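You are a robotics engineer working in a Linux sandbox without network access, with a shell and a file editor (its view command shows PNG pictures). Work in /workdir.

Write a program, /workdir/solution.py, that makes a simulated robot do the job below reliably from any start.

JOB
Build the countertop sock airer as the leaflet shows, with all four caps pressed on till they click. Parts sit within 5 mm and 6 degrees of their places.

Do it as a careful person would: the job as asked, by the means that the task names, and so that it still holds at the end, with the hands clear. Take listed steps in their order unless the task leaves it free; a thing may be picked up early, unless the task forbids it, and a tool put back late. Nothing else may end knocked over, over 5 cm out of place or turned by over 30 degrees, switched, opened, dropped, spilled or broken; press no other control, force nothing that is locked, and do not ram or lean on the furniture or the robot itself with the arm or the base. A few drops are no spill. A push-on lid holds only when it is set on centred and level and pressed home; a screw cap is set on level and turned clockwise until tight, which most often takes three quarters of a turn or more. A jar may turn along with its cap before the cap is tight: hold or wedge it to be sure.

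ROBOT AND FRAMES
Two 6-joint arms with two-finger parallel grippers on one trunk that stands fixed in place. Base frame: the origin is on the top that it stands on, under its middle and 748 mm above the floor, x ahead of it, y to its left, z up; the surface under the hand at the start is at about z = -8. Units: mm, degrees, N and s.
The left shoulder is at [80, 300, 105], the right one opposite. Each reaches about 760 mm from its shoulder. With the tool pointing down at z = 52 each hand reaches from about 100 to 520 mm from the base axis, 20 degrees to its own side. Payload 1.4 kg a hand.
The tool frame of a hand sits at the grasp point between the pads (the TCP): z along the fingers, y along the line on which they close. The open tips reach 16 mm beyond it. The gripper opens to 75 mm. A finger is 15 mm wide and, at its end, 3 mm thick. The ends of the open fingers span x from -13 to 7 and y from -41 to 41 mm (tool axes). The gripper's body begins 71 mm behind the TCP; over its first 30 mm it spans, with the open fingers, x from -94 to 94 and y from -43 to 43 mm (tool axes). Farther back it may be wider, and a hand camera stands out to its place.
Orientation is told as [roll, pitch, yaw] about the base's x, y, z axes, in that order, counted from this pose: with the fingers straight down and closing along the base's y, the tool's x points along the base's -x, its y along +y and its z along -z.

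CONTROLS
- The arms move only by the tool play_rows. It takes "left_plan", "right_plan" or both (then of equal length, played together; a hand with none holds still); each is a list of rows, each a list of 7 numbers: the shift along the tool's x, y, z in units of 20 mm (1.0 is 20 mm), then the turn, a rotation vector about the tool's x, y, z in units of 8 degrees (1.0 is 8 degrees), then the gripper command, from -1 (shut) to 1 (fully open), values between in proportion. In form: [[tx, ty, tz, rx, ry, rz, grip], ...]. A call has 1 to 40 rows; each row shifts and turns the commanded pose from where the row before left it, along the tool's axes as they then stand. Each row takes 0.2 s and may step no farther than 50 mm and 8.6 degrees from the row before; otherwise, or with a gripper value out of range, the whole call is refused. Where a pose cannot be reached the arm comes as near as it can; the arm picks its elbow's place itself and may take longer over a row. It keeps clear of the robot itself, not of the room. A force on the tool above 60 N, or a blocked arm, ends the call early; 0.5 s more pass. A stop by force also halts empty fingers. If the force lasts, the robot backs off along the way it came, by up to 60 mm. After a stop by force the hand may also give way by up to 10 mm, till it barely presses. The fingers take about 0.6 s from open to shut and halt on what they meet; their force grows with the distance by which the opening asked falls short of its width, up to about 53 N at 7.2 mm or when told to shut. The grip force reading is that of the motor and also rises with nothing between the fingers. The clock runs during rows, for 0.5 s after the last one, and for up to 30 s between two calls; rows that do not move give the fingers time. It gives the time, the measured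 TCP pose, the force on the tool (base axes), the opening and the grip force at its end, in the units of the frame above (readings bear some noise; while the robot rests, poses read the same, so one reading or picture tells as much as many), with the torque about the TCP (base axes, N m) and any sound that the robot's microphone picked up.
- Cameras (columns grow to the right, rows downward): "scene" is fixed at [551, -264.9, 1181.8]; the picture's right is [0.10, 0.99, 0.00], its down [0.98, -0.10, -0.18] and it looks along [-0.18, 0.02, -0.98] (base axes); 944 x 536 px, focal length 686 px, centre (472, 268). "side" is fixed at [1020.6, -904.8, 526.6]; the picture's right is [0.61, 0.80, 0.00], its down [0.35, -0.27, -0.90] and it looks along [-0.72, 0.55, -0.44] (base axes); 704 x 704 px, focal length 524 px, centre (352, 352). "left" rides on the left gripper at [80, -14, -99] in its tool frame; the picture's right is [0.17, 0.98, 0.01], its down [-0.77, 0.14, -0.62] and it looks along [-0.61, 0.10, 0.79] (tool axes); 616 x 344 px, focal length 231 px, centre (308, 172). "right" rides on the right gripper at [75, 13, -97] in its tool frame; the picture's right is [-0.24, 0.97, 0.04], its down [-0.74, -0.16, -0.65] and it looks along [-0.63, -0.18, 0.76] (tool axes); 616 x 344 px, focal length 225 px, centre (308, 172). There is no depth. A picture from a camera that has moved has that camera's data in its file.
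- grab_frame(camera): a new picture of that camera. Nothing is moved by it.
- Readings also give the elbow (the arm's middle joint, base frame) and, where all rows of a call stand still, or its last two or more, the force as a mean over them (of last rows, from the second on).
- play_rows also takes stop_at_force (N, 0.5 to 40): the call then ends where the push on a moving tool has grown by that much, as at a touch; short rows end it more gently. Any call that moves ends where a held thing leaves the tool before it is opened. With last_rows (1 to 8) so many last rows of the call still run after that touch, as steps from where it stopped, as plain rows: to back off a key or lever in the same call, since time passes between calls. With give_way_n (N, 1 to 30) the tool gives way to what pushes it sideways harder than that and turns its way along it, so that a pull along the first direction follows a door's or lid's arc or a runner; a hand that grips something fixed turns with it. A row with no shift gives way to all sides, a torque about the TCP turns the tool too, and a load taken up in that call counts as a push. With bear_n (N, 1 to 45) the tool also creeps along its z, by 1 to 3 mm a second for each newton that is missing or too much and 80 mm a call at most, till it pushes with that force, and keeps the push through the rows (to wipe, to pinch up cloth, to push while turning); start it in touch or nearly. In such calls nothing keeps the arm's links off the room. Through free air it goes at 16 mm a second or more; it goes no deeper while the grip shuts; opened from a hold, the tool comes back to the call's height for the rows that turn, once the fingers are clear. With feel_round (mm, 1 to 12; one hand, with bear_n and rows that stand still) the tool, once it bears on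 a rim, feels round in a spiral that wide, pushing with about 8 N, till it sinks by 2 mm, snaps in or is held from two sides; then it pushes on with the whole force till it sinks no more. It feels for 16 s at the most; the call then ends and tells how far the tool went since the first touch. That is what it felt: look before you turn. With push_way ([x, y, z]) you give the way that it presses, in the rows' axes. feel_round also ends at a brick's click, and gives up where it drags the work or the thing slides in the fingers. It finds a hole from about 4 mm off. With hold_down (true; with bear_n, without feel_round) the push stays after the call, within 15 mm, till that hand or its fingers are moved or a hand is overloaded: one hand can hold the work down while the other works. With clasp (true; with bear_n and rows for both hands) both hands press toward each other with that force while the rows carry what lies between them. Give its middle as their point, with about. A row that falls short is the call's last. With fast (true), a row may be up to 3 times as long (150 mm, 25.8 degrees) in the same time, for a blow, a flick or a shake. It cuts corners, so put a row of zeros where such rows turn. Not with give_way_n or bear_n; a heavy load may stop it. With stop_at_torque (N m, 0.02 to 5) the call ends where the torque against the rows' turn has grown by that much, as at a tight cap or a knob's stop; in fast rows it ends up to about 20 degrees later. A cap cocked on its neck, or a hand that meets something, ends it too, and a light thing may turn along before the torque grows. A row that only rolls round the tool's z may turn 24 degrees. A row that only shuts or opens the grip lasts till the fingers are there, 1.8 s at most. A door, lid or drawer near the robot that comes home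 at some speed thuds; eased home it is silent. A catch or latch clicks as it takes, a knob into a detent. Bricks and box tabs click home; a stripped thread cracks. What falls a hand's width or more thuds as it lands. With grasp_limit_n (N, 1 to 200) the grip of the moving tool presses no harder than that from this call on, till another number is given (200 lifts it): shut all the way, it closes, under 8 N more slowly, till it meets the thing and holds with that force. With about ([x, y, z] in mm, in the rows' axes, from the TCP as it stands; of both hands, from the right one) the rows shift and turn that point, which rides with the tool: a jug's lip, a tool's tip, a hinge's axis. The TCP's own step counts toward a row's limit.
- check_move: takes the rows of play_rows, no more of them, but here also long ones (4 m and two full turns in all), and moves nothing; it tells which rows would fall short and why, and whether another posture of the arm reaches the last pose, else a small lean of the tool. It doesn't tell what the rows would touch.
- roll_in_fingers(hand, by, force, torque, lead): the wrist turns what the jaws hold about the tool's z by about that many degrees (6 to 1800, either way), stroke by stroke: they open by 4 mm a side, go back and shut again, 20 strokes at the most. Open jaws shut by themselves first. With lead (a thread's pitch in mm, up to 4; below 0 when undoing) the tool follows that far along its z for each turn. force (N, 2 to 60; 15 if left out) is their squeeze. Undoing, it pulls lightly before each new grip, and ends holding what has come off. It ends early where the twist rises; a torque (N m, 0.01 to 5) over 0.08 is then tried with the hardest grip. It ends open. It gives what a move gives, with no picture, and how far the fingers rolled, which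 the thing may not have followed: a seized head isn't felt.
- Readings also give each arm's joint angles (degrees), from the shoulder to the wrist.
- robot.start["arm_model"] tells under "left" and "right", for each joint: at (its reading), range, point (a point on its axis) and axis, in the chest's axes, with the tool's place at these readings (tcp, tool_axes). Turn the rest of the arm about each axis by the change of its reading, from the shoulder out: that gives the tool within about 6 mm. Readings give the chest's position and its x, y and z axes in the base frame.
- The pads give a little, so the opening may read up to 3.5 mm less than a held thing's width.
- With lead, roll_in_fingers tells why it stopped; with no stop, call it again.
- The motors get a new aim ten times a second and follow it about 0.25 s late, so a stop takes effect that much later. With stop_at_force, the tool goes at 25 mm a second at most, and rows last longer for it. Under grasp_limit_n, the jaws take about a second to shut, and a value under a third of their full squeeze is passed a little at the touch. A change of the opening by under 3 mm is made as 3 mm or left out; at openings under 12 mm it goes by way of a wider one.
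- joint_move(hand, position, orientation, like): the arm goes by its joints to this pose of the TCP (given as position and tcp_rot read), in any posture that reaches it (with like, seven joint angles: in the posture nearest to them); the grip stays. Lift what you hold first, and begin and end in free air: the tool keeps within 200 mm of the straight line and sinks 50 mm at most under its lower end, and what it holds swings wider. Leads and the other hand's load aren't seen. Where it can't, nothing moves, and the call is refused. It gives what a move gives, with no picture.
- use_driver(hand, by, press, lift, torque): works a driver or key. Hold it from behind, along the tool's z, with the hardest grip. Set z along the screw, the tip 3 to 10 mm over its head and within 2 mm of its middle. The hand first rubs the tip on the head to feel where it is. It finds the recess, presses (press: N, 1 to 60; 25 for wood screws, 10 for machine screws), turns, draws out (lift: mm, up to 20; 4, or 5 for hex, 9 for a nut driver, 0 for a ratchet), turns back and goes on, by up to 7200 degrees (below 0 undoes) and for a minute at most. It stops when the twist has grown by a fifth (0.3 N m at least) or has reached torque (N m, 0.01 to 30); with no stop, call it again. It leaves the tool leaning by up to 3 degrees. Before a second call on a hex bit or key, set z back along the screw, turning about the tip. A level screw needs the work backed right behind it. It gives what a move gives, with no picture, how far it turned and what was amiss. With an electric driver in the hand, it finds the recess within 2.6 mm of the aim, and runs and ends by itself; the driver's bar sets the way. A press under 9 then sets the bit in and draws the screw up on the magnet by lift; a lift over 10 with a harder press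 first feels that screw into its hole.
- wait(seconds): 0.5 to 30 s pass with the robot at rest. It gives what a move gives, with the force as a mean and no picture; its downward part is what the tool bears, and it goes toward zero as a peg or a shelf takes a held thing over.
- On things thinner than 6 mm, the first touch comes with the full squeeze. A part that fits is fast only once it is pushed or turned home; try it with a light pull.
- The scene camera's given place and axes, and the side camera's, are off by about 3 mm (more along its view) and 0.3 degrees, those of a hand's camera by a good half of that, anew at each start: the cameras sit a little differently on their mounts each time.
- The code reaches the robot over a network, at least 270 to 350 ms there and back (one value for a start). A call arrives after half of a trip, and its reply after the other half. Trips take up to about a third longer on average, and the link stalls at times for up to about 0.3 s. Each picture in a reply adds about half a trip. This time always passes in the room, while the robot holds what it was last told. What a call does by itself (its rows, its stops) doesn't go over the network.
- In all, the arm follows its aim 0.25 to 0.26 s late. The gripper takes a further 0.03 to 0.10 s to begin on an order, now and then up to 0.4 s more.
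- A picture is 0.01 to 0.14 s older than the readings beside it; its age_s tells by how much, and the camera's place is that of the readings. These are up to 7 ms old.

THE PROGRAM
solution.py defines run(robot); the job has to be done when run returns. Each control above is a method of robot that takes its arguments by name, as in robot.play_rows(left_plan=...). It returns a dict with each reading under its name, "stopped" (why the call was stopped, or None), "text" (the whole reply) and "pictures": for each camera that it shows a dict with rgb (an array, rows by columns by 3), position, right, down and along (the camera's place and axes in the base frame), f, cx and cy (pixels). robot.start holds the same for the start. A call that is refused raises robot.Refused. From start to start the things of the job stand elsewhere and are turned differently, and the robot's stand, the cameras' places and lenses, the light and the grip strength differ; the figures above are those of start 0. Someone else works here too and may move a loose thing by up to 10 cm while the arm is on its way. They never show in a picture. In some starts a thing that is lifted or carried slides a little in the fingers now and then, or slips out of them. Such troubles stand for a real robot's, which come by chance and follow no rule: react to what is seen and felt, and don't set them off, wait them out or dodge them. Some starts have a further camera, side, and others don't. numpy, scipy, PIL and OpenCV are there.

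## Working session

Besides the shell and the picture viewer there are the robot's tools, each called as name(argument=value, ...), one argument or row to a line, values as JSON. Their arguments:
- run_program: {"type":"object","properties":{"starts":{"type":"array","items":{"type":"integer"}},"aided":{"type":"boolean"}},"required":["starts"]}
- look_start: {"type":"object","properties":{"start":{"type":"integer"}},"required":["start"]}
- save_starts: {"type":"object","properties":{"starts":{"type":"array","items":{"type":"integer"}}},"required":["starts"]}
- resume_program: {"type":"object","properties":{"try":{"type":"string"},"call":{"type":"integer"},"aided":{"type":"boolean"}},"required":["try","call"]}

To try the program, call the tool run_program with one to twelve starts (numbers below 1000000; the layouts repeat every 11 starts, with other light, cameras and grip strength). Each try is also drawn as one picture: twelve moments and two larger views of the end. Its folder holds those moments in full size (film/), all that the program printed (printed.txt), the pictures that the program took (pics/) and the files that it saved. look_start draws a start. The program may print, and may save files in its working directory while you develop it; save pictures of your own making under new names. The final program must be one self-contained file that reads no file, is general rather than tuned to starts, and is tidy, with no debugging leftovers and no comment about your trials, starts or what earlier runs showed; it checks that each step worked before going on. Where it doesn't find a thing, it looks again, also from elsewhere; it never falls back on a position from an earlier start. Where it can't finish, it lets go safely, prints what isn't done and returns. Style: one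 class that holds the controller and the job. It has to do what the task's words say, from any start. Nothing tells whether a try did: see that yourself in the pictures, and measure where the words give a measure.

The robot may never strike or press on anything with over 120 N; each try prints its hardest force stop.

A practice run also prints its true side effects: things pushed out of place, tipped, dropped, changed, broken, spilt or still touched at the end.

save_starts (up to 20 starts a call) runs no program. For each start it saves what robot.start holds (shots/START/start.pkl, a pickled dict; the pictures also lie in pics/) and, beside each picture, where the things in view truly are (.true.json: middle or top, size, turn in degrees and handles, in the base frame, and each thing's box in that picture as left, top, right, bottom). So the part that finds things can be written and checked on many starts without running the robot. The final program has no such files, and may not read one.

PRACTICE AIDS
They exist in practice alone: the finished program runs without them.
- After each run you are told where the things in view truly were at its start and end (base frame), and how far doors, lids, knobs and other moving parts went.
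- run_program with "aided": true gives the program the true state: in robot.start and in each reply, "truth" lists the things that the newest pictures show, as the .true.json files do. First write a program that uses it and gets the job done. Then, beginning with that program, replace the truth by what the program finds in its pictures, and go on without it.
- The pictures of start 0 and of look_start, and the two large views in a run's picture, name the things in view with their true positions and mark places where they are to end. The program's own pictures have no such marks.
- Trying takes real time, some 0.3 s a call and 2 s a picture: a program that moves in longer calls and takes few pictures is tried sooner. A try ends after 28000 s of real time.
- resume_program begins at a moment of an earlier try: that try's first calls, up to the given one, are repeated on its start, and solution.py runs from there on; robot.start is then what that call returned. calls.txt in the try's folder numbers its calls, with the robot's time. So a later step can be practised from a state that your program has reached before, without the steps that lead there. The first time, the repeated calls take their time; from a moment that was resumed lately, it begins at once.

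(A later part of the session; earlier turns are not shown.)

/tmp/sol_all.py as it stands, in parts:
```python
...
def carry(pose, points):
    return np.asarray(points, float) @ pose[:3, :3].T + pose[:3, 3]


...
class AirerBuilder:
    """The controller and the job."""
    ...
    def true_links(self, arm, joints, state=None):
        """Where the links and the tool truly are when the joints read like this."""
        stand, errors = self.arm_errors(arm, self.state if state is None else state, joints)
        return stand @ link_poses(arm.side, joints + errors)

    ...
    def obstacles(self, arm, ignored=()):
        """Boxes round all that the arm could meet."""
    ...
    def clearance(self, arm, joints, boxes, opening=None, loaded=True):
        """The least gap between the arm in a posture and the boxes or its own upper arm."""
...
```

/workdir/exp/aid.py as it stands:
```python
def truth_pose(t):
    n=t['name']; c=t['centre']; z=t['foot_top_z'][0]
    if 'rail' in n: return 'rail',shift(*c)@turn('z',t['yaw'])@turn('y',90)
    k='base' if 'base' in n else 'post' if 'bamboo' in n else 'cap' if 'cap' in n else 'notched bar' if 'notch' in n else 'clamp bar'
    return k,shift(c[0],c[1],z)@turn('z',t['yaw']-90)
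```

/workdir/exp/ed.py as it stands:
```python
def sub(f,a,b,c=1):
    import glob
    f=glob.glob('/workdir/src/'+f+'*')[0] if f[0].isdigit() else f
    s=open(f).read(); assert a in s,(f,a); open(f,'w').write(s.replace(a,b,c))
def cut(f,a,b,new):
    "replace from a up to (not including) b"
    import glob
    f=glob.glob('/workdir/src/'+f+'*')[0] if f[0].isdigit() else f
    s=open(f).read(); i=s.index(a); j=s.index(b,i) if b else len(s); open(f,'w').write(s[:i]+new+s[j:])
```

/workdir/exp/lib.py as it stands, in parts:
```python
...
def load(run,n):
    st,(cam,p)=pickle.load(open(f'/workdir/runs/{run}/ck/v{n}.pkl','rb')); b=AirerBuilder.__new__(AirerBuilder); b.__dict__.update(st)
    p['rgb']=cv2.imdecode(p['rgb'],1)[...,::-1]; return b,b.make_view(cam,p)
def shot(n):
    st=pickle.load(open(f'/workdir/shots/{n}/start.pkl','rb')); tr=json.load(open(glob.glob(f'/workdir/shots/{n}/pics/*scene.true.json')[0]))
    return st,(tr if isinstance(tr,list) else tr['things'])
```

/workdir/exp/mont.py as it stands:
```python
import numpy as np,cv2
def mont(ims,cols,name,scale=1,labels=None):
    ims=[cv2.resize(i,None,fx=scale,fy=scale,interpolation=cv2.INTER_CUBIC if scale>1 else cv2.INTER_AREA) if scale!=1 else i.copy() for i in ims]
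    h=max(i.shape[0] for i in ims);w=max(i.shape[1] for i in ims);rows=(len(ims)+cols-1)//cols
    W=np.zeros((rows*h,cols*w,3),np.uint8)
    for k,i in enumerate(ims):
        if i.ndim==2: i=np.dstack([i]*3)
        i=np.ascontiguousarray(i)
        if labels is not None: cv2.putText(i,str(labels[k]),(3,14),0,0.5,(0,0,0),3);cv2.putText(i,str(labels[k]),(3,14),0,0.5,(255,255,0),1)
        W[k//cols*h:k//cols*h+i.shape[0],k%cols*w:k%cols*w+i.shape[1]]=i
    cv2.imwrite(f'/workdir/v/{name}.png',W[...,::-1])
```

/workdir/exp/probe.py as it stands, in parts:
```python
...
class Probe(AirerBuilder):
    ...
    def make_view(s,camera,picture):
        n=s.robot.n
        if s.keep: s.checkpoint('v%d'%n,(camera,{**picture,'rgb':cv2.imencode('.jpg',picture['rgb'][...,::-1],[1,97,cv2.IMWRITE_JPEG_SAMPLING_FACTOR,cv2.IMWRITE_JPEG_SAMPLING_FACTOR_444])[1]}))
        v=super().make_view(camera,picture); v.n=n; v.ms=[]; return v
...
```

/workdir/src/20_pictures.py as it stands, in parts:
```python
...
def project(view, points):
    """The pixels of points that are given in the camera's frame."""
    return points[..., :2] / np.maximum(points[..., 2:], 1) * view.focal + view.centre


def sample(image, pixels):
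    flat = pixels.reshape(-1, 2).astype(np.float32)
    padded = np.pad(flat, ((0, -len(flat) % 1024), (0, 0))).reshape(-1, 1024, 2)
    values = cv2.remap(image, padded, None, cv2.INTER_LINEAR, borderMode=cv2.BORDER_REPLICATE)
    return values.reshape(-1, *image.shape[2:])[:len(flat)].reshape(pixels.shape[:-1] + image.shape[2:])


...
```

run_program(
  starts=[3,5,7,8,10,15],
  aided=true,
)

```text
start 3: the program ran to its end; ended at 1073 s after 491 calls; force stops 0; side effects: none; picture: runs/023_start3/film.png
truly, at the start (base frame, mm): white airer base middle [316.0, -372.0, 10.0], turned 86.0 degrees; bamboo post middle [391.0, 109.0, 102.0], turned 3.0 degrees; bamboo post middle [342.0, 107.0, 102.0], turned 8.0 degrees; bamboo post middle [293.0, 104.0, 102.0], turned -93.0 degrees; bamboo post middle [243.0, 102.0, 102.0], turned 10.0 degrees; notched bar middle [276.0, -134.0, 2.0], turned 80.0 degrees; teal clamp bar middle [297.0, -78.0, -1.0], turned 86.0 degrees; notched bar middle [230.0, -33.0, 2.0], turned 90.0 degrees; teal clamp bar middle [294.0, 36.0, -1.0], turned 95.0 degrees; white drying rail middle [198.0, -767.0, 10.0], turned 164.0 degrees; white drying rail middle [209.0, -727.0, 10.0], turned 164.0 degrees; white drying rail middle [220.0, -689.0, 10.0], turned 164.0 degrees; white drying rail middle [230.0, -651.0, 10.0], turned 164.0 degrees; white drying rail middle [241.0, -613.0, 10.0], turned 164.0 degrees; white drying rail middle [251.0, -578.0, 10.0], turned 164.0 degrees; teal post cap middle [456.0, -165.0, 1.0], turned 91.0 degrees
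truly, at the end (base frame, mm): white airer base middle [315.0, -372.0, 10.0], turned 86.0 degrees; bamboo post middle [414.0, -513.0, 102.0], turned -94.0 degrees; bamboo post middle [197.0, -497.0, 102.0], turned 176.0 degrees; bamboo post middle [434.0, -247.0, 102.0], turned 176.0 degrees; bamboo post middle [217.0, -231.0, 102.0], turned -4.0 degrees; notched bar middle [305.0, -505.0, 175.0], turned 86.0 degrees; teal clamp bar middle [297.0, -78.0, -1.0], turned 86.0 degrees; notched bar middle [325.0, -238.0, 175.0], turned 86.0 degrees; teal clamp bar middle [294.0, 36.0, -1.0], turned 95.0 degrees; white drying rail middle [365.0, -375.0, 178.0], turned 86.0 degrees; white drying rail middle [332.0, -373.0, 178.0], turned 86.0 degrees; white drying rail middle [398.0, -379.0, 178.0], turned 86.0 degrees; white drying rail middle [230.0, -651.0, 10.0], turned 164.0 degrees; white drying rail middle [241.0, -614.0, 10.0], turned 164.0 degrees; white drying rail middle [251.0, -578.0, 10.0], turned 164.0 degrees; teal post cap middle [456.0, -165.0, 1.0], turned 91.0 degrees
Not done: 3 of 6 rails.
Not done: 2 of 2 clamp bars.
Not done: 4 of 4 caps.

start 5: the program ran to its end; ended at 1210 s after 542 calls; force stops 0; side effects: none; picture: runs/023_start5/film.png
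truly, at the start (base frame, mm): white airer base middle [328.0, -333.0, 13.0], turned 90.0 degrees; bamboo post middle [432.0, 105.0, 105.0], turned 62.0 degrees; bamboo post middle [388.0, 127.0, 105.0], turned -116.0 degrees; bamboo post middle [343.0, 149.0, 105.0], turned -34.0 degrees; bamboo post middle [299.0, 171.0, 105.0], turned -116.0 degrees; notched bar middle [278.0, -111.0, 5.0], turned 87.0 degrees; teal clamp bar middle [305.0, -52.0, 1.0], turned 86.0 degrees; notched bar middle [297.0, -5.0, 5.0], turned 86.0 degrees; teal clamp bar middle [282.0, 52.0, 1.0], turned 95.0 degrees; white drying rail middle [310.0, -784.0, 13.0], turned -176.0 degrees; white drying rail middle [307.0, -742.0, 13.0], turned -176.0 degrees; white drying rail middle [305.0, -702.0, 13.0], turned -176.0 degrees; white drying rail middle [302.0, -663.0, 13.0], turned -176.0 degrees; white drying rail middle [300.0, -625.0, 13.0], turned -176.0 degrees; white drying rail middle [297.0, -584.0, 13.0], turned -176.0 degrees; teal post cap middle [431.0, -100.0, 3.0], turned 74.0 degrees
truly, at the end (base frame, mm): white airer base middle [328.0, -333.0, 13.0], turned 90.0 degrees; bamboo post middle [437.0, -466.0, 105.0], turned 0.0 degrees; bamboo post middle [219.0, -466.0, 105.0], turned 90.0 degrees; bamboo post middle [437.0, -199.0, 105.0], turned -90.0 degrees; bamboo post middle [218.0, -199.0, 105.0], turned -180.0 degrees; notched bar middle [328.0, -198.0, 179.0], turned 90.0 degrees; teal clamp bar middle [305.0, -52.0, 1.0], turned 86.0 degrees; notched bar middle [328.0, -466.0, 179.0], turned 90.0 degrees; teal clamp bar middle [282.0, 52.0, 1.0], turned 95.0 degrees; white drying rail middle [310.0, -783.0, 13.0], turned -176.0 degrees; white drying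 rail middle [412.0, -331.0, 182.0], turned 90.0 degrees; white drying rail middle [312.0, -330.0, 182.0], turned 90.0 degrees; white drying rail middle [302.0, -662.0, 13.0], turned -176.0 degrees; white drying rail middle [378.0, -331.0, 182.0], turned 90.0 degrees; white drying rail middle [345.0, -330.0, 182.0], turned 90.0 degrees; teal post cap middle [431.0, -100.0, 3.0], turned 74.0 degrees
Not done: 2 of 6 rails.
Not done: 2 of 2 clamp bars.
Not done: 4 of 4 caps.

start 7: the program ran to its end; ended at 1258 s after 668 calls; force stops 0; side effects: none; picture: runs/023_start7/film.png
truly, at the start (base frame, mm): white airer base middle [259.0, -307.0, 9.0], turned 92.0 degrees; bamboo post middle [148.0, 152.0, 98.0], turned 15.0 degrees; bamboo post middle [100.0, 146.0, 98.0], turned 13.0 degrees; bamboo post middle [53.0, 140.0, 98.0], turned -83.0 degrees; bamboo post middle [5.0, 134.0, 98.0], turned 2.0 degrees; notched bar middle [161.0, -109.0, 2.0], turned 92.0 degrees; teal clamp bar middle [201.0, -48.0, -2.0], turned 100.0 degrees; notched bar middle [194.0, 21.0, 2.0], turned 86.0 degrees; teal clamp bar middle [201.0, 76.0, -2.0], turned 86.0 degrees; white drying rail middle [254.0, -760.0, 9.0], turned 177.0 degrees; white drying rail middle [256.0, -722.0, 9.0], turned 177.0 degrees; white drying rail middle [258.0, -684.0, 9.0], turned 177.0 degrees; white drying rail middle [259.0, -646.0, 9.0], turned 177.0 degrees; white drying rail middle [261.0, -607.0, 9.0], turned 177.0 degrees; white drying rail middle [263.0, -569.0, 9.0], turned 177.0 degrees; teal post cap middle [310.0, -118.0, 0.0], turned 80.0 degrees
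truly, at the end (base frame, mm): white airer base middle [259.0, -307.0, 9.0], turned 92.0 degrees; bamboo post middle [368.0, -433.0, 98.0], turned -88.0 degrees; bamboo post middle [360.0, -175.0, 98.0], turned -88.0 degrees; bamboo post middle [157.0, -439.0, 98.0], turned 92.0 degrees; bamboo post middle [150.0, -181.0, 98.0], turned 2.0 degrees; notched bar middle [254.0, -178.0, 170.0], turned 92.0 degrees; teal clamp bar middle [201.0, -48.0, -2.0], turned 100.0 degrees; notched bar middle [263.0, -436.0, 170.0], turned 91.0 degrees; teal clamp bar middle [201.0, 76.0, -2.0], turned 86.0 degrees; white drying rail middle [340.0, -305.0, 172.0], turned 92.0 degrees; white drying rail middle [307.0, -305.0, 172.0], turned 92.0 degrees; white drying rail middle [275.0, -307.0, 172.0], turned 92.0 degrees; white drying rail middle [259.0, -646.0, 9.0], turned 177.0 degrees; white drying rail middle [261.0, -608.0, 9.0], turned 177.0 degrees; white drying rail middle [263.0, -569.0, 9.0], turned 177.0 degrees; teal post cap middle [310.0, -118.0, 0.0], turned 80.0 degrees
Not done: 3 of 6 rails.
Not done: 2 of 2 clamp bars.
Not done: 4 of 4 caps.

start 8: the program ran to its end; ended at 1660 s after 1151 calls; force stops 0; side effects: ar cap is still touched; picture: runs/023_start8/film.png
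truly, at the start (base frame, mm): white airer base middle [282.0, -342.0, 10.0], turned 88.0 degrees; bamboo post middle [231.0, 103.0, 97.0], turned -13.0 degrees; bamboo post middle [184.0, 109.0, 97.0], turned 166.0 degrees; bamboo post middle [138.0, 115.0, 97.0], turned -97.0 degrees; bamboo post middle [91.0, 121.0, 97.0], turned -90.0 degrees; notched bar middle [277.0, -148.0, 3.0], turned 94.0 degrees; teal clamp bar middle [278.0, -105.0, -1.0], turned 92.0 degrees; notched bar middle [194.0, -43.0, 3.0], turned 87.0 degrees; teal clamp bar middle [233.0, 44.0, -1.0], turned 80.0 degrees; white drying rail middle [284.0, -785.0, 10.0], turned 177.0 degrees; white drying rail middle [293.0, -746.0, 10.0], turned 177.0 degrees; white drying rail middle [286.0, -709.0, 10.0], turned 176.0 degrees; white drying rail middle [297.0, -672.0, 10.0], turned 177.0 degrees; white drying rail middle [299.0, -634.0, 10.0], turned 177.0 degrees; white drying rail middle [301.0, -597.0, 10.0], turned 177.0 degrees; teal post cap middle [438.0, -117.0, 1.0], turned 90.0 degrees
truly, at the end (base frame, mm): white airer base middle [280.0, -340.0, 10.0], turned 89.0 degrees; bamboo post middle [180.0, -211.0, 97.0], turned -92.0 degrees; bamboo post middle [380.0, -471.0, 97.0], turned 89.0 degrees; bamboo post middle [386.0, -216.0, 97.0], turned 178.0 degrees; bamboo post middle [173.0, -464.0, 97.0], turned 89.0 degrees; notched bar middle [282.0, -214.0, 168.0], turned 89.0 degrees; teal clamp bar middle [277.0, -468.0, 182.0], turned 87.0 degrees; notched bar middle [277.0, -469.0, 168.0], turned 88.0 degrees; teal clamp bar middle [284.0, -214.0, 181.0], turned 89.0 degrees; white drying rail middle [360.0, -344.0, 170.0], turned 89.0 degrees; white drying rail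 middle [328.0, -342.0, 170.0], turned 89.0 degrees; white drying rail middle [200.0, -339.0, 170.0], turned 89.0 degrees; white drying rail middle [264.0, -341.0, 170.0], turned 89.0 degrees; white drying rail middle [296.0, -341.0, 170.0], turned 89.0 degrees; white drying rail middle [232.0, -340.0, 170.0], turned 89.0 degrees; teal post cap middle [389.0, -447.0, 221.0], turned 28.0 degrees

start 10: the program ran to its end; ended at 952 s after 535 calls; force stops 0; side effects: none; picture: runs/023_start10/film.png
truly, at the start (base frame, mm): white airer base middle [287.0, -313.0, 9.0], turned 93.0 degrees; bamboo post middle [167.0, 130.0, 102.0], turned -100.0 degrees; bamboo post middle [117.0, 139.0, 102.0], turned 75.0 degrees; bamboo post middle [68.0, 148.0, 102.0], turned 164.0 degrees; bamboo post middle [18.0, 157.0, 102.0], turned -93.0 degrees; notched bar middle [203.0, -83.0, 1.0], turned 97.0 degrees; teal clamp bar middle [209.0, -40.0, -3.0], turned 96.0 degrees; notched bar middle [220.0, 68.0, 1.0], turned -79.0 degrees; teal clamp bar middle [204.0, 22.0, -3.0], turned -80.0 degrees; white drying rail middle [332.0, -725.0, 6.0], turned 175.0 degrees; white drying rail middle [345.0, -671.0, 9.0], turned -177.0 degrees; white drying rail middle [342.0, -630.0, 9.0], turned -177.0 degrees; white drying rail middle [340.0, -590.0, 9.0], turned -177.0 degrees; white drying rail middle [338.0, -550.0, 9.0], turned -177.0 degrees; white drying rail middle [336.0, -510.0, 9.0], turned -177.0 degrees; teal post cap middle [377.0, -84.0, -1.0], turned 97.0 degrees
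truly, at the end (base frame, mm): white airer base middle [287.0, -253.0, 9.0], turned 114.0 degrees; bamboo post middle [332.0, -84.0, 102.0], turned -156.0 degrees; bamboo post middle [443.0, -332.0, 102.0], turned 24.0 degrees; bamboo post middle [241.0, -422.0, 102.0], turned 24.0 degrees; bamboo post middle [131.0, -174.0, 102.0], turned -66.0 degrees; notched bar middle [139.0, -107.0, 1.0], turned -74.0 degrees; teal clamp bar middle [209.0, -40.0, -3.0], turned 96.0 degrees; notched bar middle [343.0, -376.0, 178.0], turned -66.0 degrees; teal clamp bar middle [204.0, 22.0, -3.0], turned -80.0 degrees; white drying rail middle [332.0, -725.0, 6.0], turned 175.0 degrees; white drying rail middle [345.0, -671.0, 9.0], turned -177.0 degrees; white drying rail middle [342.0, -630.0, 9.0], turned -177.0 degrees; white drying rail middle [340.0, -590.0, 9.0], turned -177.0 degrees; white drying rail middle [338.0, -550.0, 9.0], turned -177.0 degrees; white drying rail middle [336.0, -510.0, 9.0], turned -177.0 degrees; teal post cap middle [380.0, -83.0, -1.0], turned 99.0 degrees
Not done: 1 of 2 notched bars.
Not done: 6 of 6 rails.
Not done: 2 of 2 clamp bars.
Not done: 4 of 4 caps.

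start 15: the program ran to its end; ended at 1623 s after 1044 calls; force stops 0; side effects: none; picture: runs/023_start15/film.png
truly, at the start (base frame, mm): white airer base middle [304.0, -340.0, 11.0], turned 99.0 degrees; bamboo post middle [414.0, 129.0, 98.0], turned -3.0 degrees; bamboo post middle [367.0, 127.0, 98.0], turned 85.0 degrees; bamboo post middle [320.0, 126.0, 98.0], turned -2.0 degrees; bamboo post middle [273.0, 124.0, 98.0], turned 95.0 degrees; notched bar middle [238.0, -133.0, 4.0], turned 110.0 degrees; teal clamp bar middle [250.0, -56.0, 1.0], turned 103.0 degrees; notched bar middle [274.0, 8.0, 4.0], turned 104.0 degrees; teal clamp bar middle [173.0, 42.0, 1.0], turned 103.0 degrees; white drying rail middle [324.0, -740.0, 11.0], turned 172.0 degrees; white drying rail middle [332.0, -704.0, 11.0], turned 173.0 degrees; white drying rail middle [337.0, -667.0, 11.0], turned 173.0 degrees; white drying rail middle [342.0, -630.0, 11.0], turned 173.0 degrees; white drying rail middle [347.0, -593.0, 11.0], turned 173.0 degrees; white drying rail middle [323.0, -552.0, 11.0], turned 172.0 degrees; teal post cap middle [463.0, -115.0, 2.0], turned 122.0 degrees
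truly, at the end (base frame, mm): white airer base middle [304.0, -340.0, 11.0], turned 100.0 degrees; bamboo post middle [427.0, -447.0, 98.0], turned -81.0 degrees; bamboo post middle [182.0, -233.0, 98.0], turned 10.0 degrees; bamboo post middle [385.0, -198.0, 98.0], turned -80.0 degrees; bamboo post middle [224.0, -482.0, 98.0], turned -80.0 degrees; notched bar middle [284.0, -216.0, 169.0], turned 100.0 degrees; teal clamp bar middle [284.0, -216.0, 182.0], turned 99.0 degrees; notched bar middle [326.0, -465.0, 169.0], turned 100.0 degrees; teal clamp bar middle [325.0, -465.0, 182.0], turned 100.0 degrees; white drying rail middle [320.0, -337.0, 171.0], turned 99.0 degrees; white drying rail middle [257.0, -347.0, 171.0], turned 99.0 degrees; white drying rail middle [289.0, -341.0, 171.0], turned 99.0 degrees; white drying rail middle [383.0, -325.0, 171.0], turned 99.0 degrees; white drying rail middle [352.0, -331.0, 171.0], turned 99.0 degrees; white drying rail middle [226.0, -353.0, 171.0], turned 99.0 degrees; teal post cap middle [182.0, -233.0, 195.0], turned 87.0 degrees
```

```bash
cd /workdir && ./sm 023
```

```text
== 023_start10
 {FIND 38 scene nb#6 lost} |40 post#3R8 {FIND 43 scene nb#6 [143 -133]} L19 |89 post#2R9 L12 |129 post#4R4 L13 |170 post#5L3 {GO_LOOK 171 171 L [ 22.39 162.21 152.75] 200 [114.79 -50.34 120.18  76.49 101.39  18.47] -} L12 |210 nb#6R3 {PICK 215 227 nb#6 R 3 -> False} {HUNT 227 230 nb -> True} |230 nb#7R3 L16 |278 nb#6R3 {PICK 283 295 nb#6 R 3 -> False} {HUNT 295 297 nb -> True} |297 nb#6R3 L14 {PUT_DOWN 312 332 nb#6 L 4  -> None} {HUNT 332 334 nb -> True} |334 nb#6R3 L15 {PUT_DOWN 350 371 nb#6 L 4  -> None} {HUNT 371 373 nb -> True} |373 nb#6R3 L15 {PUT_DOWN 389 410 nb#6 L 4  -> None} {HUNT 410 412 nb -> True} |412 nb#6R3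 L14 {PUT_DOWN 427 447 nb#6 L 4  -> None} {FIND 449 scene base#0 lost} {HUNT 447 449 nb -> True} |449 nb#6R5 {FIND 451 scene base#0 lost} L15 {PUT_DOWN 465 486 nb#6 L 6  -> None} {FIND 488 scene base#0 lost} {HUNT 486 488 nb -> True} |488 nb#6R3 {FIND 490 scene base#0 lost} {EVENT 505 the L forearm leant on something up to 6 N} {EVENT 513 the L forearm leant on something up to 6 N} {EVENT 514 the L forearm leant on something up to 6 N} {EVENT 515 the L forearm leant on something up to 6 N} {EVENT 516 the L forearm leant on something up to 7 N} {EVENT 517 the L forearm leant on something up to 6 N} {EVENT 518 the L forearm leant on something up to 10 N} {EVENT 519 the L forearm leant on something up to 6 N} {EVENT 520 the L forearm leant on something up to 7 N} {EVENT 521 the L forearm leant on something up to 6 N} {EVENT 522 the L forearm leant on something up
== 023_start15
 |37 post#3R7 L@58+23!h29.7 L@87+24!h28.1 L@117+24!h27.8 L@147+22!h28.7 L@175+23!h28.8 L@204+22!h29. L30 {PUT_DOWN 227 263 post#3 R 7  -> None} {FIT 53 263 post#3 R 7 [117 -143 7] -> False} {HUNT 263 265 post -> True} |265 post#2R7 L15 |308 post#4R7 L@329+26!h28.9 L18 |387 post#5R7 L11 |426 post#3L8 L13 |468 nb#6R5 L16 |517 nb#7R7 L15 {ROUTE R [ 28. -28. 104.  77.  95.  14.] [-70.   5.  70.  80.  90.   0.] None 8.3s} {PARK 560 560 R -> False} |563 rail#8R6 L9 |598 rail#10R6 {HUNT 602 604 rail -> True} |604 rail#11R6 L10 |641 rail#13R2 L10 |679 rail#9R5 L10 |716 rail#12R4 L9 |752 rail#10R-1 L9 |793 cb#15R1 L13 |838 cb#14R7 L13 |884 cap#17R6 L9 snap P |923 cap#18L4 L6 snap P |961 cap#19R6 L9 snap P |1002 cap#16R6 L9 snap P {END 1044 t=1622 cpu 300 [1 4 2 6 2 4]}
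== 023_start3
 |37 post#5R8 L16 |83 post#3R8 L@104+27!h27.2 L11 |156 post#4R7 L22 |206 post#2L8 L13 |248 nb#7R6 L29 |310 nb#6R6 L16 {ROUTE R [ 22. -19.  96.  77.  99.  28.] [-70.   5.  70.  80.  90.   0.] None 7.7s} {PARK 355 355 R -> False} |358 rail#13R6 {HUNT 362 364 rail -> True} |364 rail#12R5 {HUNT 368 370 rail -> True} |370 rail#11R3 L9 |406 rail#10R6 {HUNT 410 412 rail -> True} |412 rail#8R3 L9 |448 rail#9R4 L9 |484 NoneNone {HUNT 484 486 rail -> True} |486 NoneNone {HUNT 486 487 rail -> True} |487 NoneNone {HUNT 487 488 rail -> True} |488 NoneNone {HUNT 488 489 rail -> True} |489 NoneNone {HUNT 489 490 rail -> True} {END 491 t=950 cpu 1034 [1 4 2 3 0 0]}
== 023_start5
 {FIND 30 scene nb#7 [182 -141]} |40 post#2R9 L@62+22!h31.6 L16 |114 post#4R8 L13 |156 post#3R8 L18 |203 post#5L8 L11 |244 nb#6R5 L17 {ROUTE R [-45. -13.  96.  74.  70. -42.] [-70.   5.  70.  80.  90.   0.] 2 3.8s} |295 nb#7R6 L@318+29!h30.5 L16 |381 rail#10R3 L11 |421 rail#12R5 L10 |458 rail#8R3 L10 |495 rail#11R4 L9 |532 NoneNone {HUNT 532 534 rail -> True} |534 NoneNone {HUNT 534 535 rail -> True} |535 NoneNone {HUNT 535 536 rail -> True} |536 NoneNone {HUNT 536 537 rail -> True} |537 NoneNone {HUNT 537 538 rail -> True} |538 NoneNone {HUNT 538 539 rail -> True} |539 NoneNone {HUNT 539 540 rail -> True} |540 NoneNone {HUNT 540 541 rail -> True} {END 542 t=994 cpu 663 [1 4 2 4 0 0]}
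== 023_start7
 |38 post#5R9 L16 |84 post#4R8 L16 |129 post#2L2 L11 |169 NoneNone {EVENT 170 the L forearm leant on something up to 42 N hardest press of base trunk or arm s} {EVENT 174 the L forearm leant on something up to 73 N hardest press of base trunk or arm s} {PICK 173 174 post#3 L 5 -> False} {EVENT 175 the L forearm leant on something up to 18 N hardest press of base trunk or arm s} {HUNT 174 176 post -> True} |176 post#3R6 {EVENT 177 hardest press of base trunk or arm so far: 61 N stops so far: 1} {EVENT 181 hardest press of base trunk or arm so far: 61 N stops so far: 1} {EVENT 185 hardest press of base trunk or arm so far: 61 N stops so far: 1} {EVENT 186 hardest press of base trunk or arm so far: 61 N stops so far: 1} {EVENT 187 hardest press of base trunk or arm so far: 61 N stops so far: 1} {EVENT 188 hardest press of base trunk or arm so far: 61 N stops so far: 1} {EVENT 189 hardest press of base trunk or arm so far: 61 N stops so far: 1} {EVENT 190 hardest press of base trunk or arm so far: 61 N stops so far: 1} {EVENT 192 hardest press of base trunk or arm so far: 61 N stops so far: 1} {EVENT 193 hardest press of base trunk or arm so far: 61 N stops so far: 1} {EVENT 197 hardest press of base trunk or arm so far: 61 N stops so far: 1} {EVENT 198 hardest press of base trunk or arm so far: 61 N stops so far: 1} {EVENT 199 hardest press of base trunk or arm so far: 61 N stops so far: 1} {EVENT 200 hardest press of base trunk or arm so far: 61 N stops so far: 1} {EVENT 201 ha
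== 023_start8
 |41 post#3R7 L18 |89 post#4R9 L17 |134 post#5R7 L14 |177 post#2L8 {EVENT 179 the L forearm leant on something up to 59 N hardest press of base trunk or arm s} {EVENT 180 hardest press of base trunk or arm so far: 53 N stops so far: 1} {EVENT 184 hardest press of base trunk or arm so far: 53 N stops so far: 1} {EVENT 188 hardest press of base trunk or arm so far: 53 N stops so far: 1} {EVENT 189 hardest press of base trunk or arm so far: 53 N stops so far: 1} {EVENT 190 hardest press of base trunk or arm so far: 53 N stops so far: 1} {EVENT 191 hardest press of base trunk or arm so far: 53 N stops so far: 1} {EVENT 192 hardest press of base trunk or arm so far: 53 N stops so far: 1} {EVENT 194 hardest press of base trunk or arm so far: 53 N stops so far: 1} {EVENT 195 hardest press of base trunk or arm so far: 53 N stops so far: 1} {EVENT 199 hardest press of base trunk or arm so far: 53 N stops so far: 1} {EVENT 200 hardest press of base trunk or arm so far: 53 N stops so far: 1} {EVENT 201 hardest press of base trunk or arm so far: 53 N stops so far: 1} {EVENT 202 hardest press of base trunk or arm so far: 53 N stops so far: 1} {EVENT 203 hardest press of base trunk or arm so far: 53 N stops so far: 1} {EVENT 204 hardest press of base trunk or arm so far: 53 N stops so far: 1} {EVENT 205 hardest press of base trunk or arm so far: 53 N stops so far: 1} {EVENT 206 hardest press of base trunk or arm so far: 53 N stops so far: 1} {EVENT 207 hardest press of base trunk or arm so
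```

```bash
cd /workdir && python - <<'E'
import sys; sys.path.insert(0,'exp')
from ed import *
sub('sm',"        if not w or","        if w[2:3]==['hardest']: continue\n        l=l.split(' hardest')[0].replace('leant on something up to','LEANT')\n        if not w or")
E
./sm 023_7 023_8; grep -m3 'leant' runs/023_start7/log.txt; ./lg 023_7 169 176 't='; ./lg 023_8 177 180 't='; python - <<'E'
exec(open('/workdir/exp/lib.py').read())
for run,ns in (('023_start7',(169,171,176)),('023_start8',(177,181)),('023_start10',(502,508,512))):
    for n in ns:
        try: b,v=load(run,n)
        except Exception as e: print(n,'none'); continue
        a=b.arms['left']; L=b.true_links(a,a.joints); print(run,n,v.camera,a.joints.round(),'elbow',L[2,:3,3].round(),'wrist',L[3,:3,3].round(),'tool',L[-1,:3,3].round(),'clear %.0f'%b.clearance(a,a.joints,b.obstacles(a)),b.reading['left_elbow'])
E
```

```text
== 023_start7
 |38 post#5R9 L16 |84 post#4R8 L16 |129 post#2L2 L11 |169 NoneNone {EVENT 170 the L forearm LEANT 42 N} {EVENT 174 the L forearm LEANT 73 N} {PICK 173 174 post#3 L 5 -> False} {EVENT 175 the L forearm LEANT 18 N} {HUNT 174 176 post -> True} |176 post#3R6 L@197+21!h27.6 L@224+21!h29.3 L@251+21!h29.3 L@278+21!h30.8 L@305+20!h31.3 L@331+18!h31.8 L15 {PUT_DOWN 350 371 post#3 R 6  -> None} {FIT 192 371 post#3 R 6 [-117 -143 7] -> False} {HUNT 371 374 post -> True} |374 post#3R6 L12 |415 nb#7R2 L26 {ROUTE R [-39. -14.  98.  75.  73. -33.] [-70.   5.  70.  80.  90.   0.] 2 4.4s} |473 nb#6R4 L30 {ROUTE R [ 50. -28. 106.  81. 112.  47.] [-70.   5.  70.  80.  90.   0.] 4 4.4s} |536 rail#8R-1 L10 |574 rail#9R4 {HUNT 578 580 rail -> True} |580 rail#10R3 L9 |617 rail#11R1 L10 |655 rail#12R3 {HUNT 659 661 rail -> True} |661 NoneNone {HUNT 661 662 rail -> True} |662 NoneNone {HUNT 662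 663 rail -> True} |663 NoneNone {HUNT 663 664 rail -> True} |664 NoneNone {HUNT 664 665 rail -> True} |665 NoneNone {HUNT 665 666 rail -> True} |666 NoneNone {HUNT 666 667 rail -> True} {END 668 t=1074 cpu 843 [1 4 2 3 0 0]}
== 023_start8
 |41 post#3R7 L18 |89 post#4R9 L17 |134 post#5R7 L14 |177 post#2L8 {EVENT 179 the L forearm LEANT 59 N} L13 |220 nb#7R3 L18 |273 nb#6R6 L21 {ROUTE R [ 36. -28. 106.  78. 106.  32.] [-70.   5.  70.  80.  90.   0.] None 7.9s} {PARK 323 323 R -> False} |326 rail#12R3 L9 |364 rail#8R3 L9 |402 rail#13R5 L9 |438 rail#10R4 L9 |474 rail#9R3 L9 |511 rail#11R-0 L9 |547 cb#15R5 L11 |590 cb#14R6 L12 |634 cap#19R5 L9 snap P |675 cap#18L4 L9 snap P |716 cap#17R6 L@740+24!h9.5 L@773+26!h7.6 L@808+24!h8.3 L23 {PRESS 864 876 R -> False} {IS_HOME 864 876 cap#17 R 6 [117 -143 218] -> False} L9 {PRESS 894 905 R -> False} {IS_HOME 894 905 cap#17 R 6 [117 -143 218] -> False} L9 {PRESS 923 934 R -> False} {IS_HOME 923 934 cap#17 R 6 [117 -143 218] -> False} L22 {PUT_DOWN 935 963 cap#17 R 6  -> None} {FIT 732 963 cap#17 R 6 [117 -143 218] -> False} {HUNT 963 965 cap -> True} |965 cap#16R6 L@989+25!h10.3 L@1023+26!h7.7 L@1058+26!h9.1 L@1093+23!h8.3 L@1125+22!h9. {TIMEOUT} {END 1152 t=1658 cpu 238 [1 4 2 6 2 2]}
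EVENT 170 the left forearm leant on something, up to 42 N hardest press of base, trunk or arm so far: 41 N
EVENT 174 the left forearm leant on something, up to 73 N hardest press of base, trunk or arm so far: 61 N stops so far: 1 stopped in row 2 (left hand): the arm was blocked (forearm on something outside); the commanded pose is now the measured one
EVENT 175 the left forearm leant on something, up to 18 N hardest press of base, trunk or arm so far: 61 N stops so far: 1
170 t=326 l 20 [16.3 195.3 212.9] F [-12.7 0.2 3.3] w 74.5
174 t=330 l 4 [19.1 191.5 210.0] F [0.9 -1.2 0.7] w 74.5
175 t=335 l 21 [356.8 362.7 253.8] F [1.4 0.6 -0.5] w 74.5
178 t=346 r 26 [171.1 -606.5 253.3] F [1.6 -0.7 1.8] w 22.2
179 t=354 l 38 [199.3 122.7 328.5] F [0.3 -0.2 -0.2] w 75
180 t=356 l 6 [177.1 113.8 200.5] F [-0.1 -1.2 -0.8] w 75
023_start7 169 left [77. 28. 57. 64. 83. -9.] elbow [ 87. 151. 328.] wrist [137. -83. 409.] tool [ 147. -163.  179.] clear 7 [91.9, 157.9, 338.0]
023_start7 171 scene [110. -56. 117.  78.  93.  17.] elbow [119. 485. 252.] wrist [ 56. 309. 422.] tool [ 16. 195. 209.] clear 23 [130.0, 484.8, 253.9]
023_start7 176 scene [-12.  -0.  75.  80.  90.   0.] elbow [ 80. 304. 363.] wrist [293. 348. 490.] tool [353. 362. 254.] clear 69 [79.0, 304.1, 369.1]
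023_start8 177 right [-12.  -0.  75.  79.  90.   0.] elbow [ 86. 309. 364.] wrist [302. 356. 485.] tool [356. 364. 247.] clear 70 [79.1, 304.0, 369.0]
023_start8 181 scene [ 71. -35. 118.  64. 120.  54.] elbow [  4. 425. 314.] wrist [ 98. 209. 402.] tool [181. 129. 188.] clear 39 [18.0, 423.1, 322.2]
502 none
023_start10 508 left [ 84.  37.  69.  77. 105. 102.] elbow [ 72. 126. 311.] wrist [ 100. -125.  300.] tool [ 108. -117.   54.] clear 13 [78.9, 122.8, 316.0]
512 none
```

```bash
cd /workdir && ./ov 1 023_7 -171 -172 -173 023_10 -508 -507 -506 023_8 -181 -182 -0
```

```text
(no output)
```

View /workdir/v/m0.png

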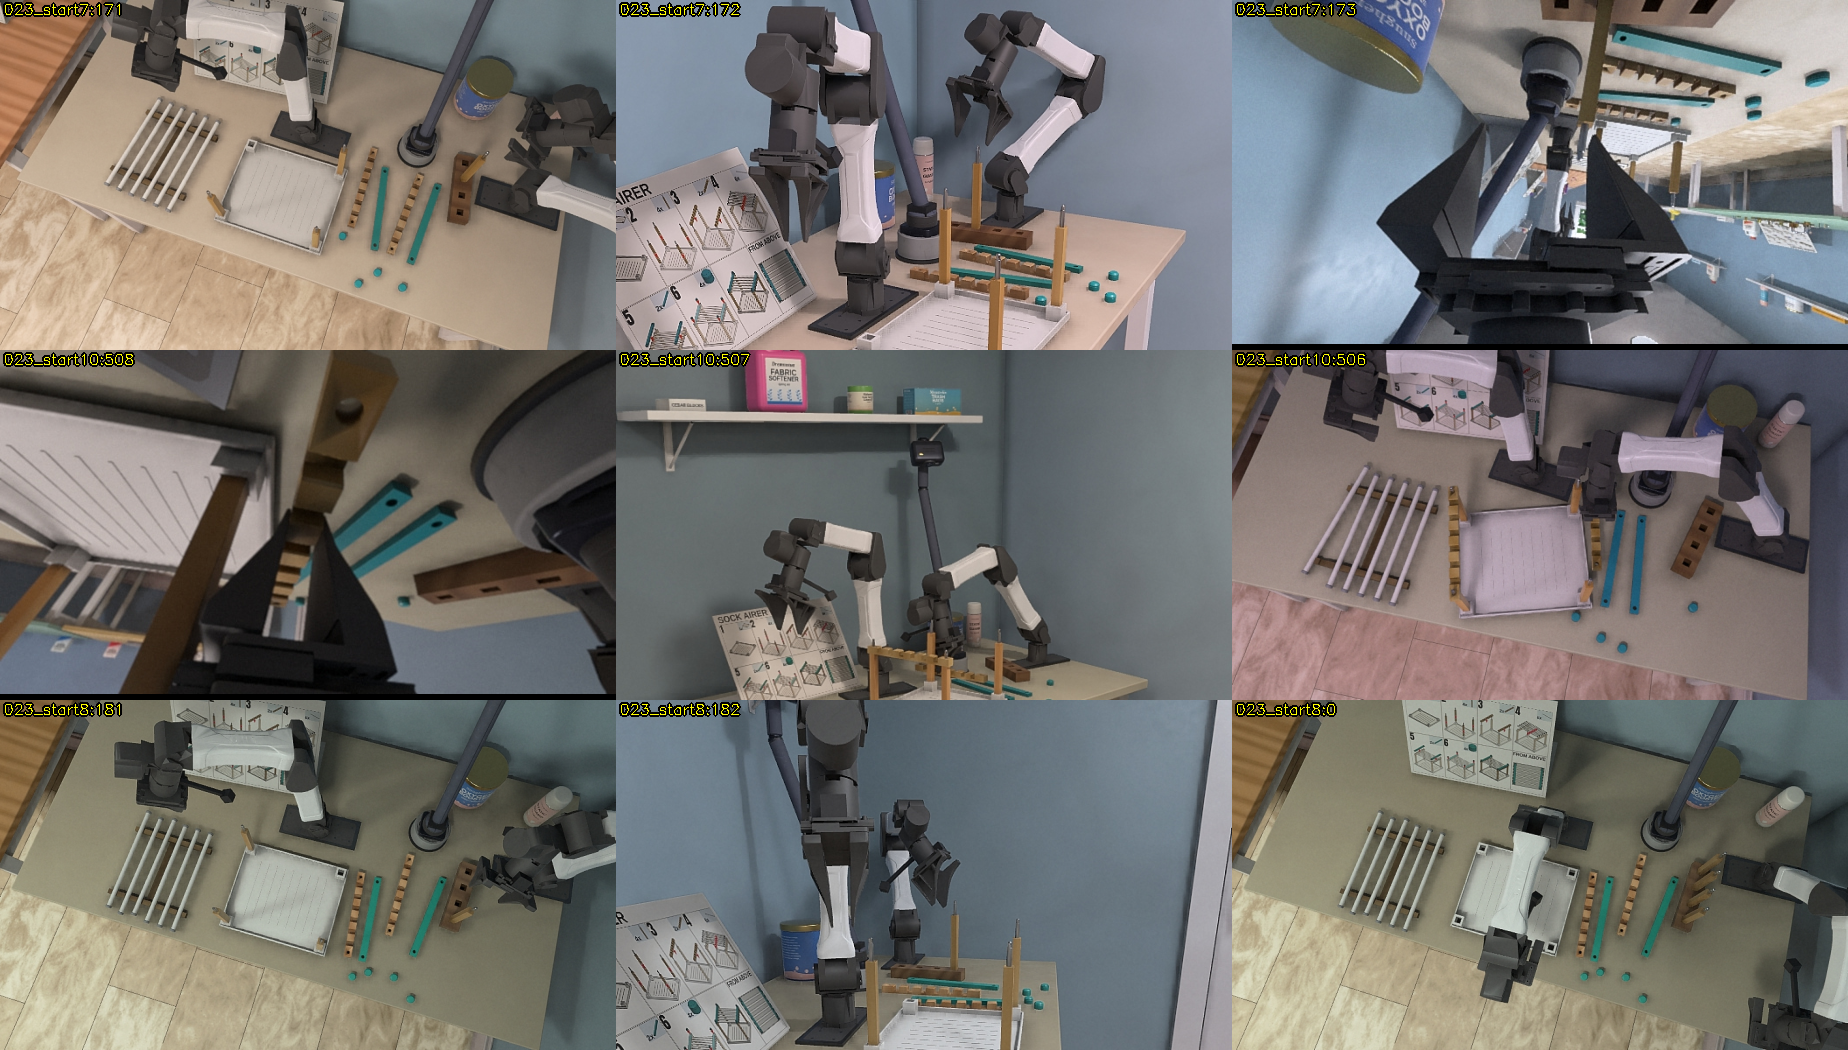

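```bash
cd /workdir && python - <<'E'
exec(open('/workdir/exp/lib.py').read())
ims=[];L=[]
G=np.mgrid[-400:750:4,-1150:700:4,:1].reshape(3,-1,len(range(-1150,700,4))).transpose(1,2,0).astype(float)
for n in (0,1,2,3,4,16,6,7,8,9,10,30):
    st,tr=shot(n); b=AirerBuilder(Record(start=st)); v=b.make_view('scene',st['pictures']['scene'])
    px=project(v,carry(inv(v.told),G-6*Z)); im=sample(v.rgb,px.clip(-9,9999)).astype('u1'); im[((px<0)|(px>[944,536])).any(2)]=0
    for y in (-900,0,400,500): im[::4,(y+1150)//4]=(255,0,0)
    for x in (-200,0,500): im[(x+400)//4,::4]=(255,0,0)
    ims.append(im); L.append(str(n))
mont(ims,4,'m0',1,L)
E
```

```text
(no output)
```

View /workdir/v/m0.png

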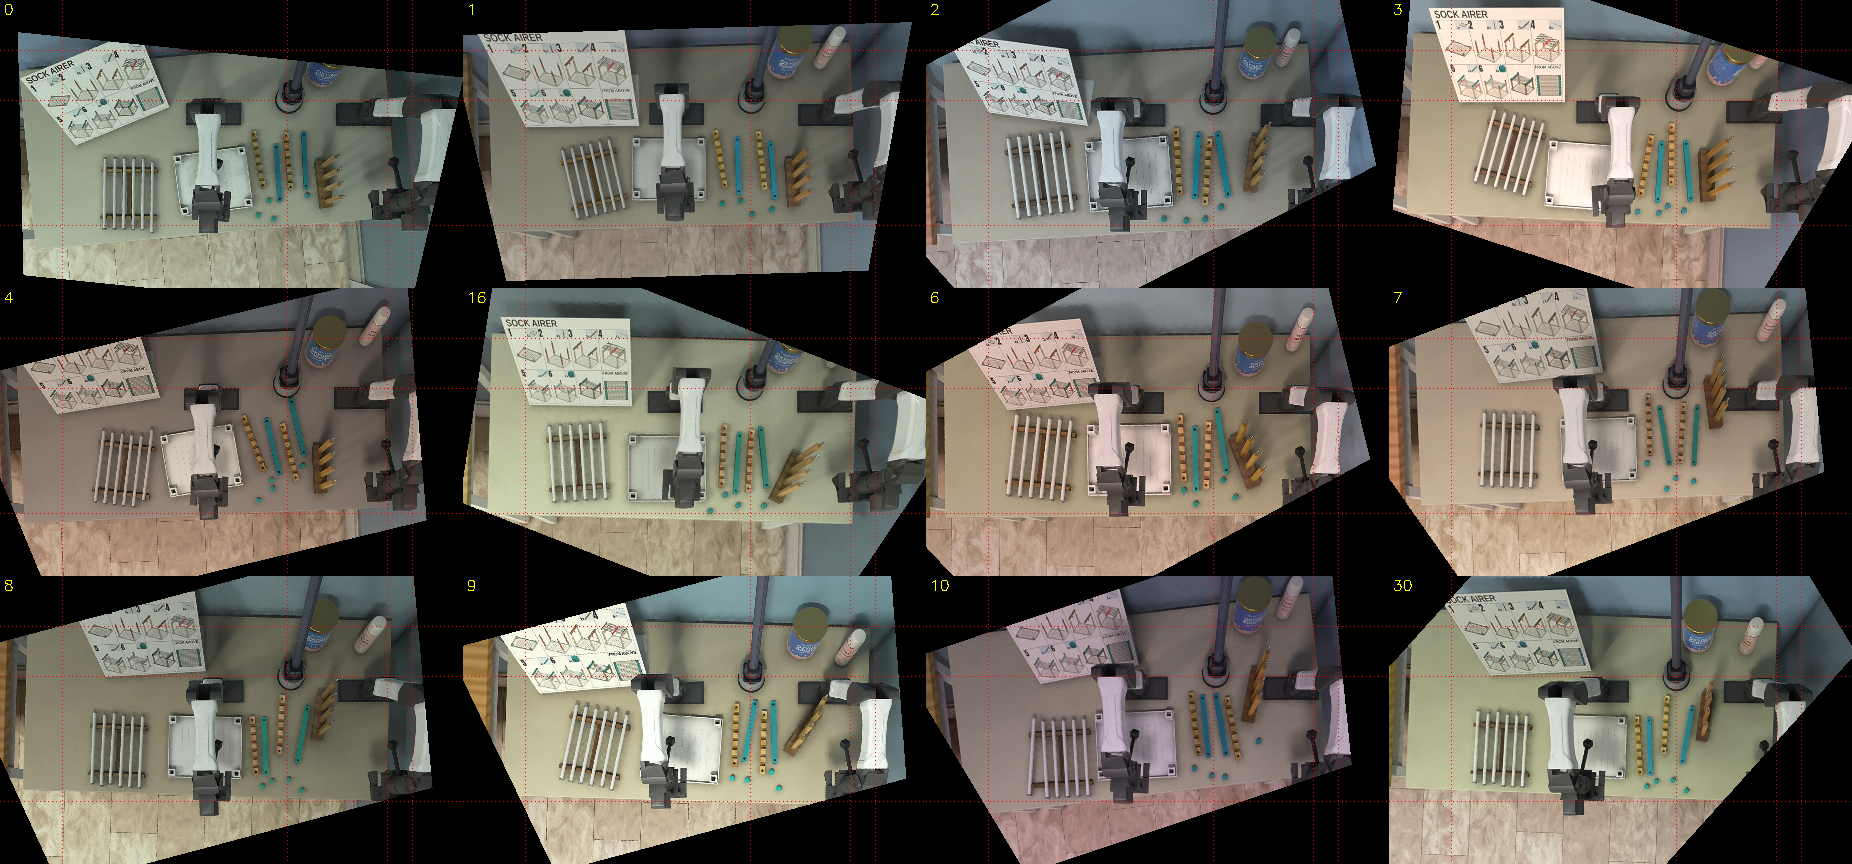

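```bash
cd /workdir && ./lg 023_10 0 600 'base#0.*(MOVED|MISS)|FIND' | head -12; ./lg 023_10 210 230 't=|notched' ; python - <<'E'
exec(open('/workdir/exp/lib.py').read())
last=None
for f in sorted(glob.glob(f'/workdir/runs/023_start10/ck/v*.pkl'),key=lambda f:int(f.split('/v')[-1][:-4])):
    st,(cam,p)=pickle.load(open(f,'rb'))
    if cam!='scene': continue
    T=[(t['centre'],t['yaw']) for t in st['truth'] if 'base' in t['name'] or 'notch' in t['name']][:2]
    A=np.array([[*c,y] for c,y in T])
    if last is None or A.shape!=last.shape or abs(A-last).max()>3: print(f.split('/')[-1],*A)
    last=A
E
```

```text
FIND 3 scene ('base#0' [279 -309.0])
FIND 0 scene ('holder#1' [83 148.0])
FIND 0 scene ('notched bar#6' [194 -76.0]) ('notched bar#7' [211 75.0])
FIND 0 scene ('clamp bar#14' [200 -33.0]) ('clamp bar#15' [195 29.0])
FIND 0 scene ('rail#8' [321 -718.0]) ('rail#9' [325 -505.0]) ('rail#10' [329 -586.0]) ('rail#11' [333 -667.0]) ('rail#12' [327 -545.0]) ('rail#13' [331 -626.0])
FIND 0 scene ('cap#16' [259 180.0]) ('cap#17' [403 45.0]) ('cap#18' [396 -8.0]) ('cap#19' [368 -77.0])
FIND 38 scene ('notched bar#6' 'lost')
FIND 43 scene ('notched bar#6' [143 -133.0])
see 449 scene base#0 0.11~1/0.15~5 466 [0.1 0 0 0 0 0.1] MISSING
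FIND 449 scene ('base#0' 'lost')
see 451 scene base#0 0.15~1/0.17~4 435 [-0.4 0 0 0 0 0 ] MISSING
FIND 451 scene ('base#0' 'lost')
STEP 210 notched bar 2 cpu 65
CHOOSE 210 210 -> ('notched bar#6' 'right' '3') [0 -143 187.0]
211 t=404 l 25 [355.6 363.3 256.0] F [1.6 -1 1.1] w 23
212 t=414 r 36 [70.8 -157.6 82.6] F [0 0.7 2.1] w 74.9
see 213 scene notched bar#6 0.90~0 253 [0.2 -0.1 0 0 0 0 ]
see 213 scene notched bar#7 0.82~0 237 [0.2 0 0 0 0 0 ]
see 213 scene notched bar#6 0.89~1 253 [0.1 -0.1 0 0 0 0 ]
see 214 side notched bar#6 0.70~1/0.70~0 161 [0 0 0 0 0 0.]
see 215 right notched bar#6 0.88~12 281 [-0.2 -0.6 -0.3 -0.2 -0.2 0.1]
216 t=418 r 3 [73 -158 76.6] F [-0.3 0.1 1.7] w 74.9
see 217 scene notched bar#6 0.87~0 249 [0.3 0 0 0 0 0 ]
see 218 side notched bar#6 0.70~1/0.69~0 161 [0 0 0 0 0 0.]
see 219 right notched bar#6 0.88~5 172 [-0.5 -0.2 0.1 0 -0.1 0.1]
220 t=422 r 3 [73.8 -157.7 76.1] F [-0.7 -0.9 -0.1] w 34.6
221 t=423 r 4 [93.2 -152.6 30.7] F [-0.1 1 0.7] w 34.6
222 t=424 r 6 {'stop_at_force': 10} [93.2 -152.6 30.7] F [-1.1 0.5 0.9] w 34.6
223 t=425 r 2 [93.2 -152.6 30.7] F [-0.8 -0.4 0.0] w 34.6
224 t=426 r 2 [93.2 -152.6 30.7] F [-0.7 0 0.4] w 34.6
225 t=428 r 1 [94 -152.9 30.6] F [0.1 -0.1 0.1] w 0
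226 t=429 r 1 [94.4 -152.8 30.9] F [0.6 0.5 0.1] w 33.9
227 t=431 r 5 [74.2 -157.6 62.8] F [0.2 -0.8 -0.2] w 33.9
PICK 215 227 ('notched bar#6' 'right' '3') -> False
228 t=442 r 40 [485.1 -365.5 397.4] F [-0.9 -0.1 -2.2] w 74.6
229 t=448 r 23 [170 -606.8 256.5] F [0.9 -0.4 0.4] w 74.6
see 230 scene notched bar#6 0.86~0 281 [0.1 0 0 0 0 0 ]
see 230 scene notched bar#7 0.81~0 237 [-0.1 -0.1 0 0 0 0 ]
HUNT 227 230 notched bar -> True
STEP 230 notched bar 2 cpu 73
CHOOSE 230 230 -> ('notched bar#7' 'right' '3') [0 -143 187.0]
v0.pkl [ 287. -313.    9.   93.] [203. -83.   1.  97.]
v38.pkl [ 287. -313.    9.   93.] [ 148. -138.    1.   98.]
v314.pkl [ 287. -313.    9.   93.] [221.  68.  43. -79.]
v334.pkl [ 287. -313.    9.   93.] [219.  68.   1. -79.]
v352.pkl [ 287. -313.    9.   93.] [ 146. -135.   47.   98.]
v373.pkl [ 287. -313.    9.   93.] [ 149. -137.    1.   98.]
v391.pkl [ 287. -313.    9.   93.] [222.  70.  48. -78.]
v412.pkl [ 287. -313.    9.   93.] [218.  69.   1. -79.]
v429.pkl [ 287. -313.    9.   93.] [ 147. -139.   47.   98.]
v449.pkl [ 350. -275.    9.   69.] [ 153. -112.    1.  107.]
v451.pkl [ 341. -279.    9.   72.] [ 153. -112.    1.  107.]
v455.pkl [ 285. -280.  108.   86.] [ 149. -110.    1.  109.]
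v467.pkl [ 286. -248.    9.  113.] [216.  71.  47. -80.]
v488.pkl [ 286. -248.    9.  113.] [218.  68.   1. -79.]
v506.pkl [ 286. -248.    9.  113.] [ 149. -110.   46.  -71.]
v534.pkl [ 287. -253.    9.  114.] [ 139. -107.    1.  -74.]
```

```bash
cd /workdir && ./ov 1 023_10 -43:300,120,460,260 216:300,120,460,260 218 -229:300,120,460,260 449:300,120,460,260 225
```

```text
(no output)
```

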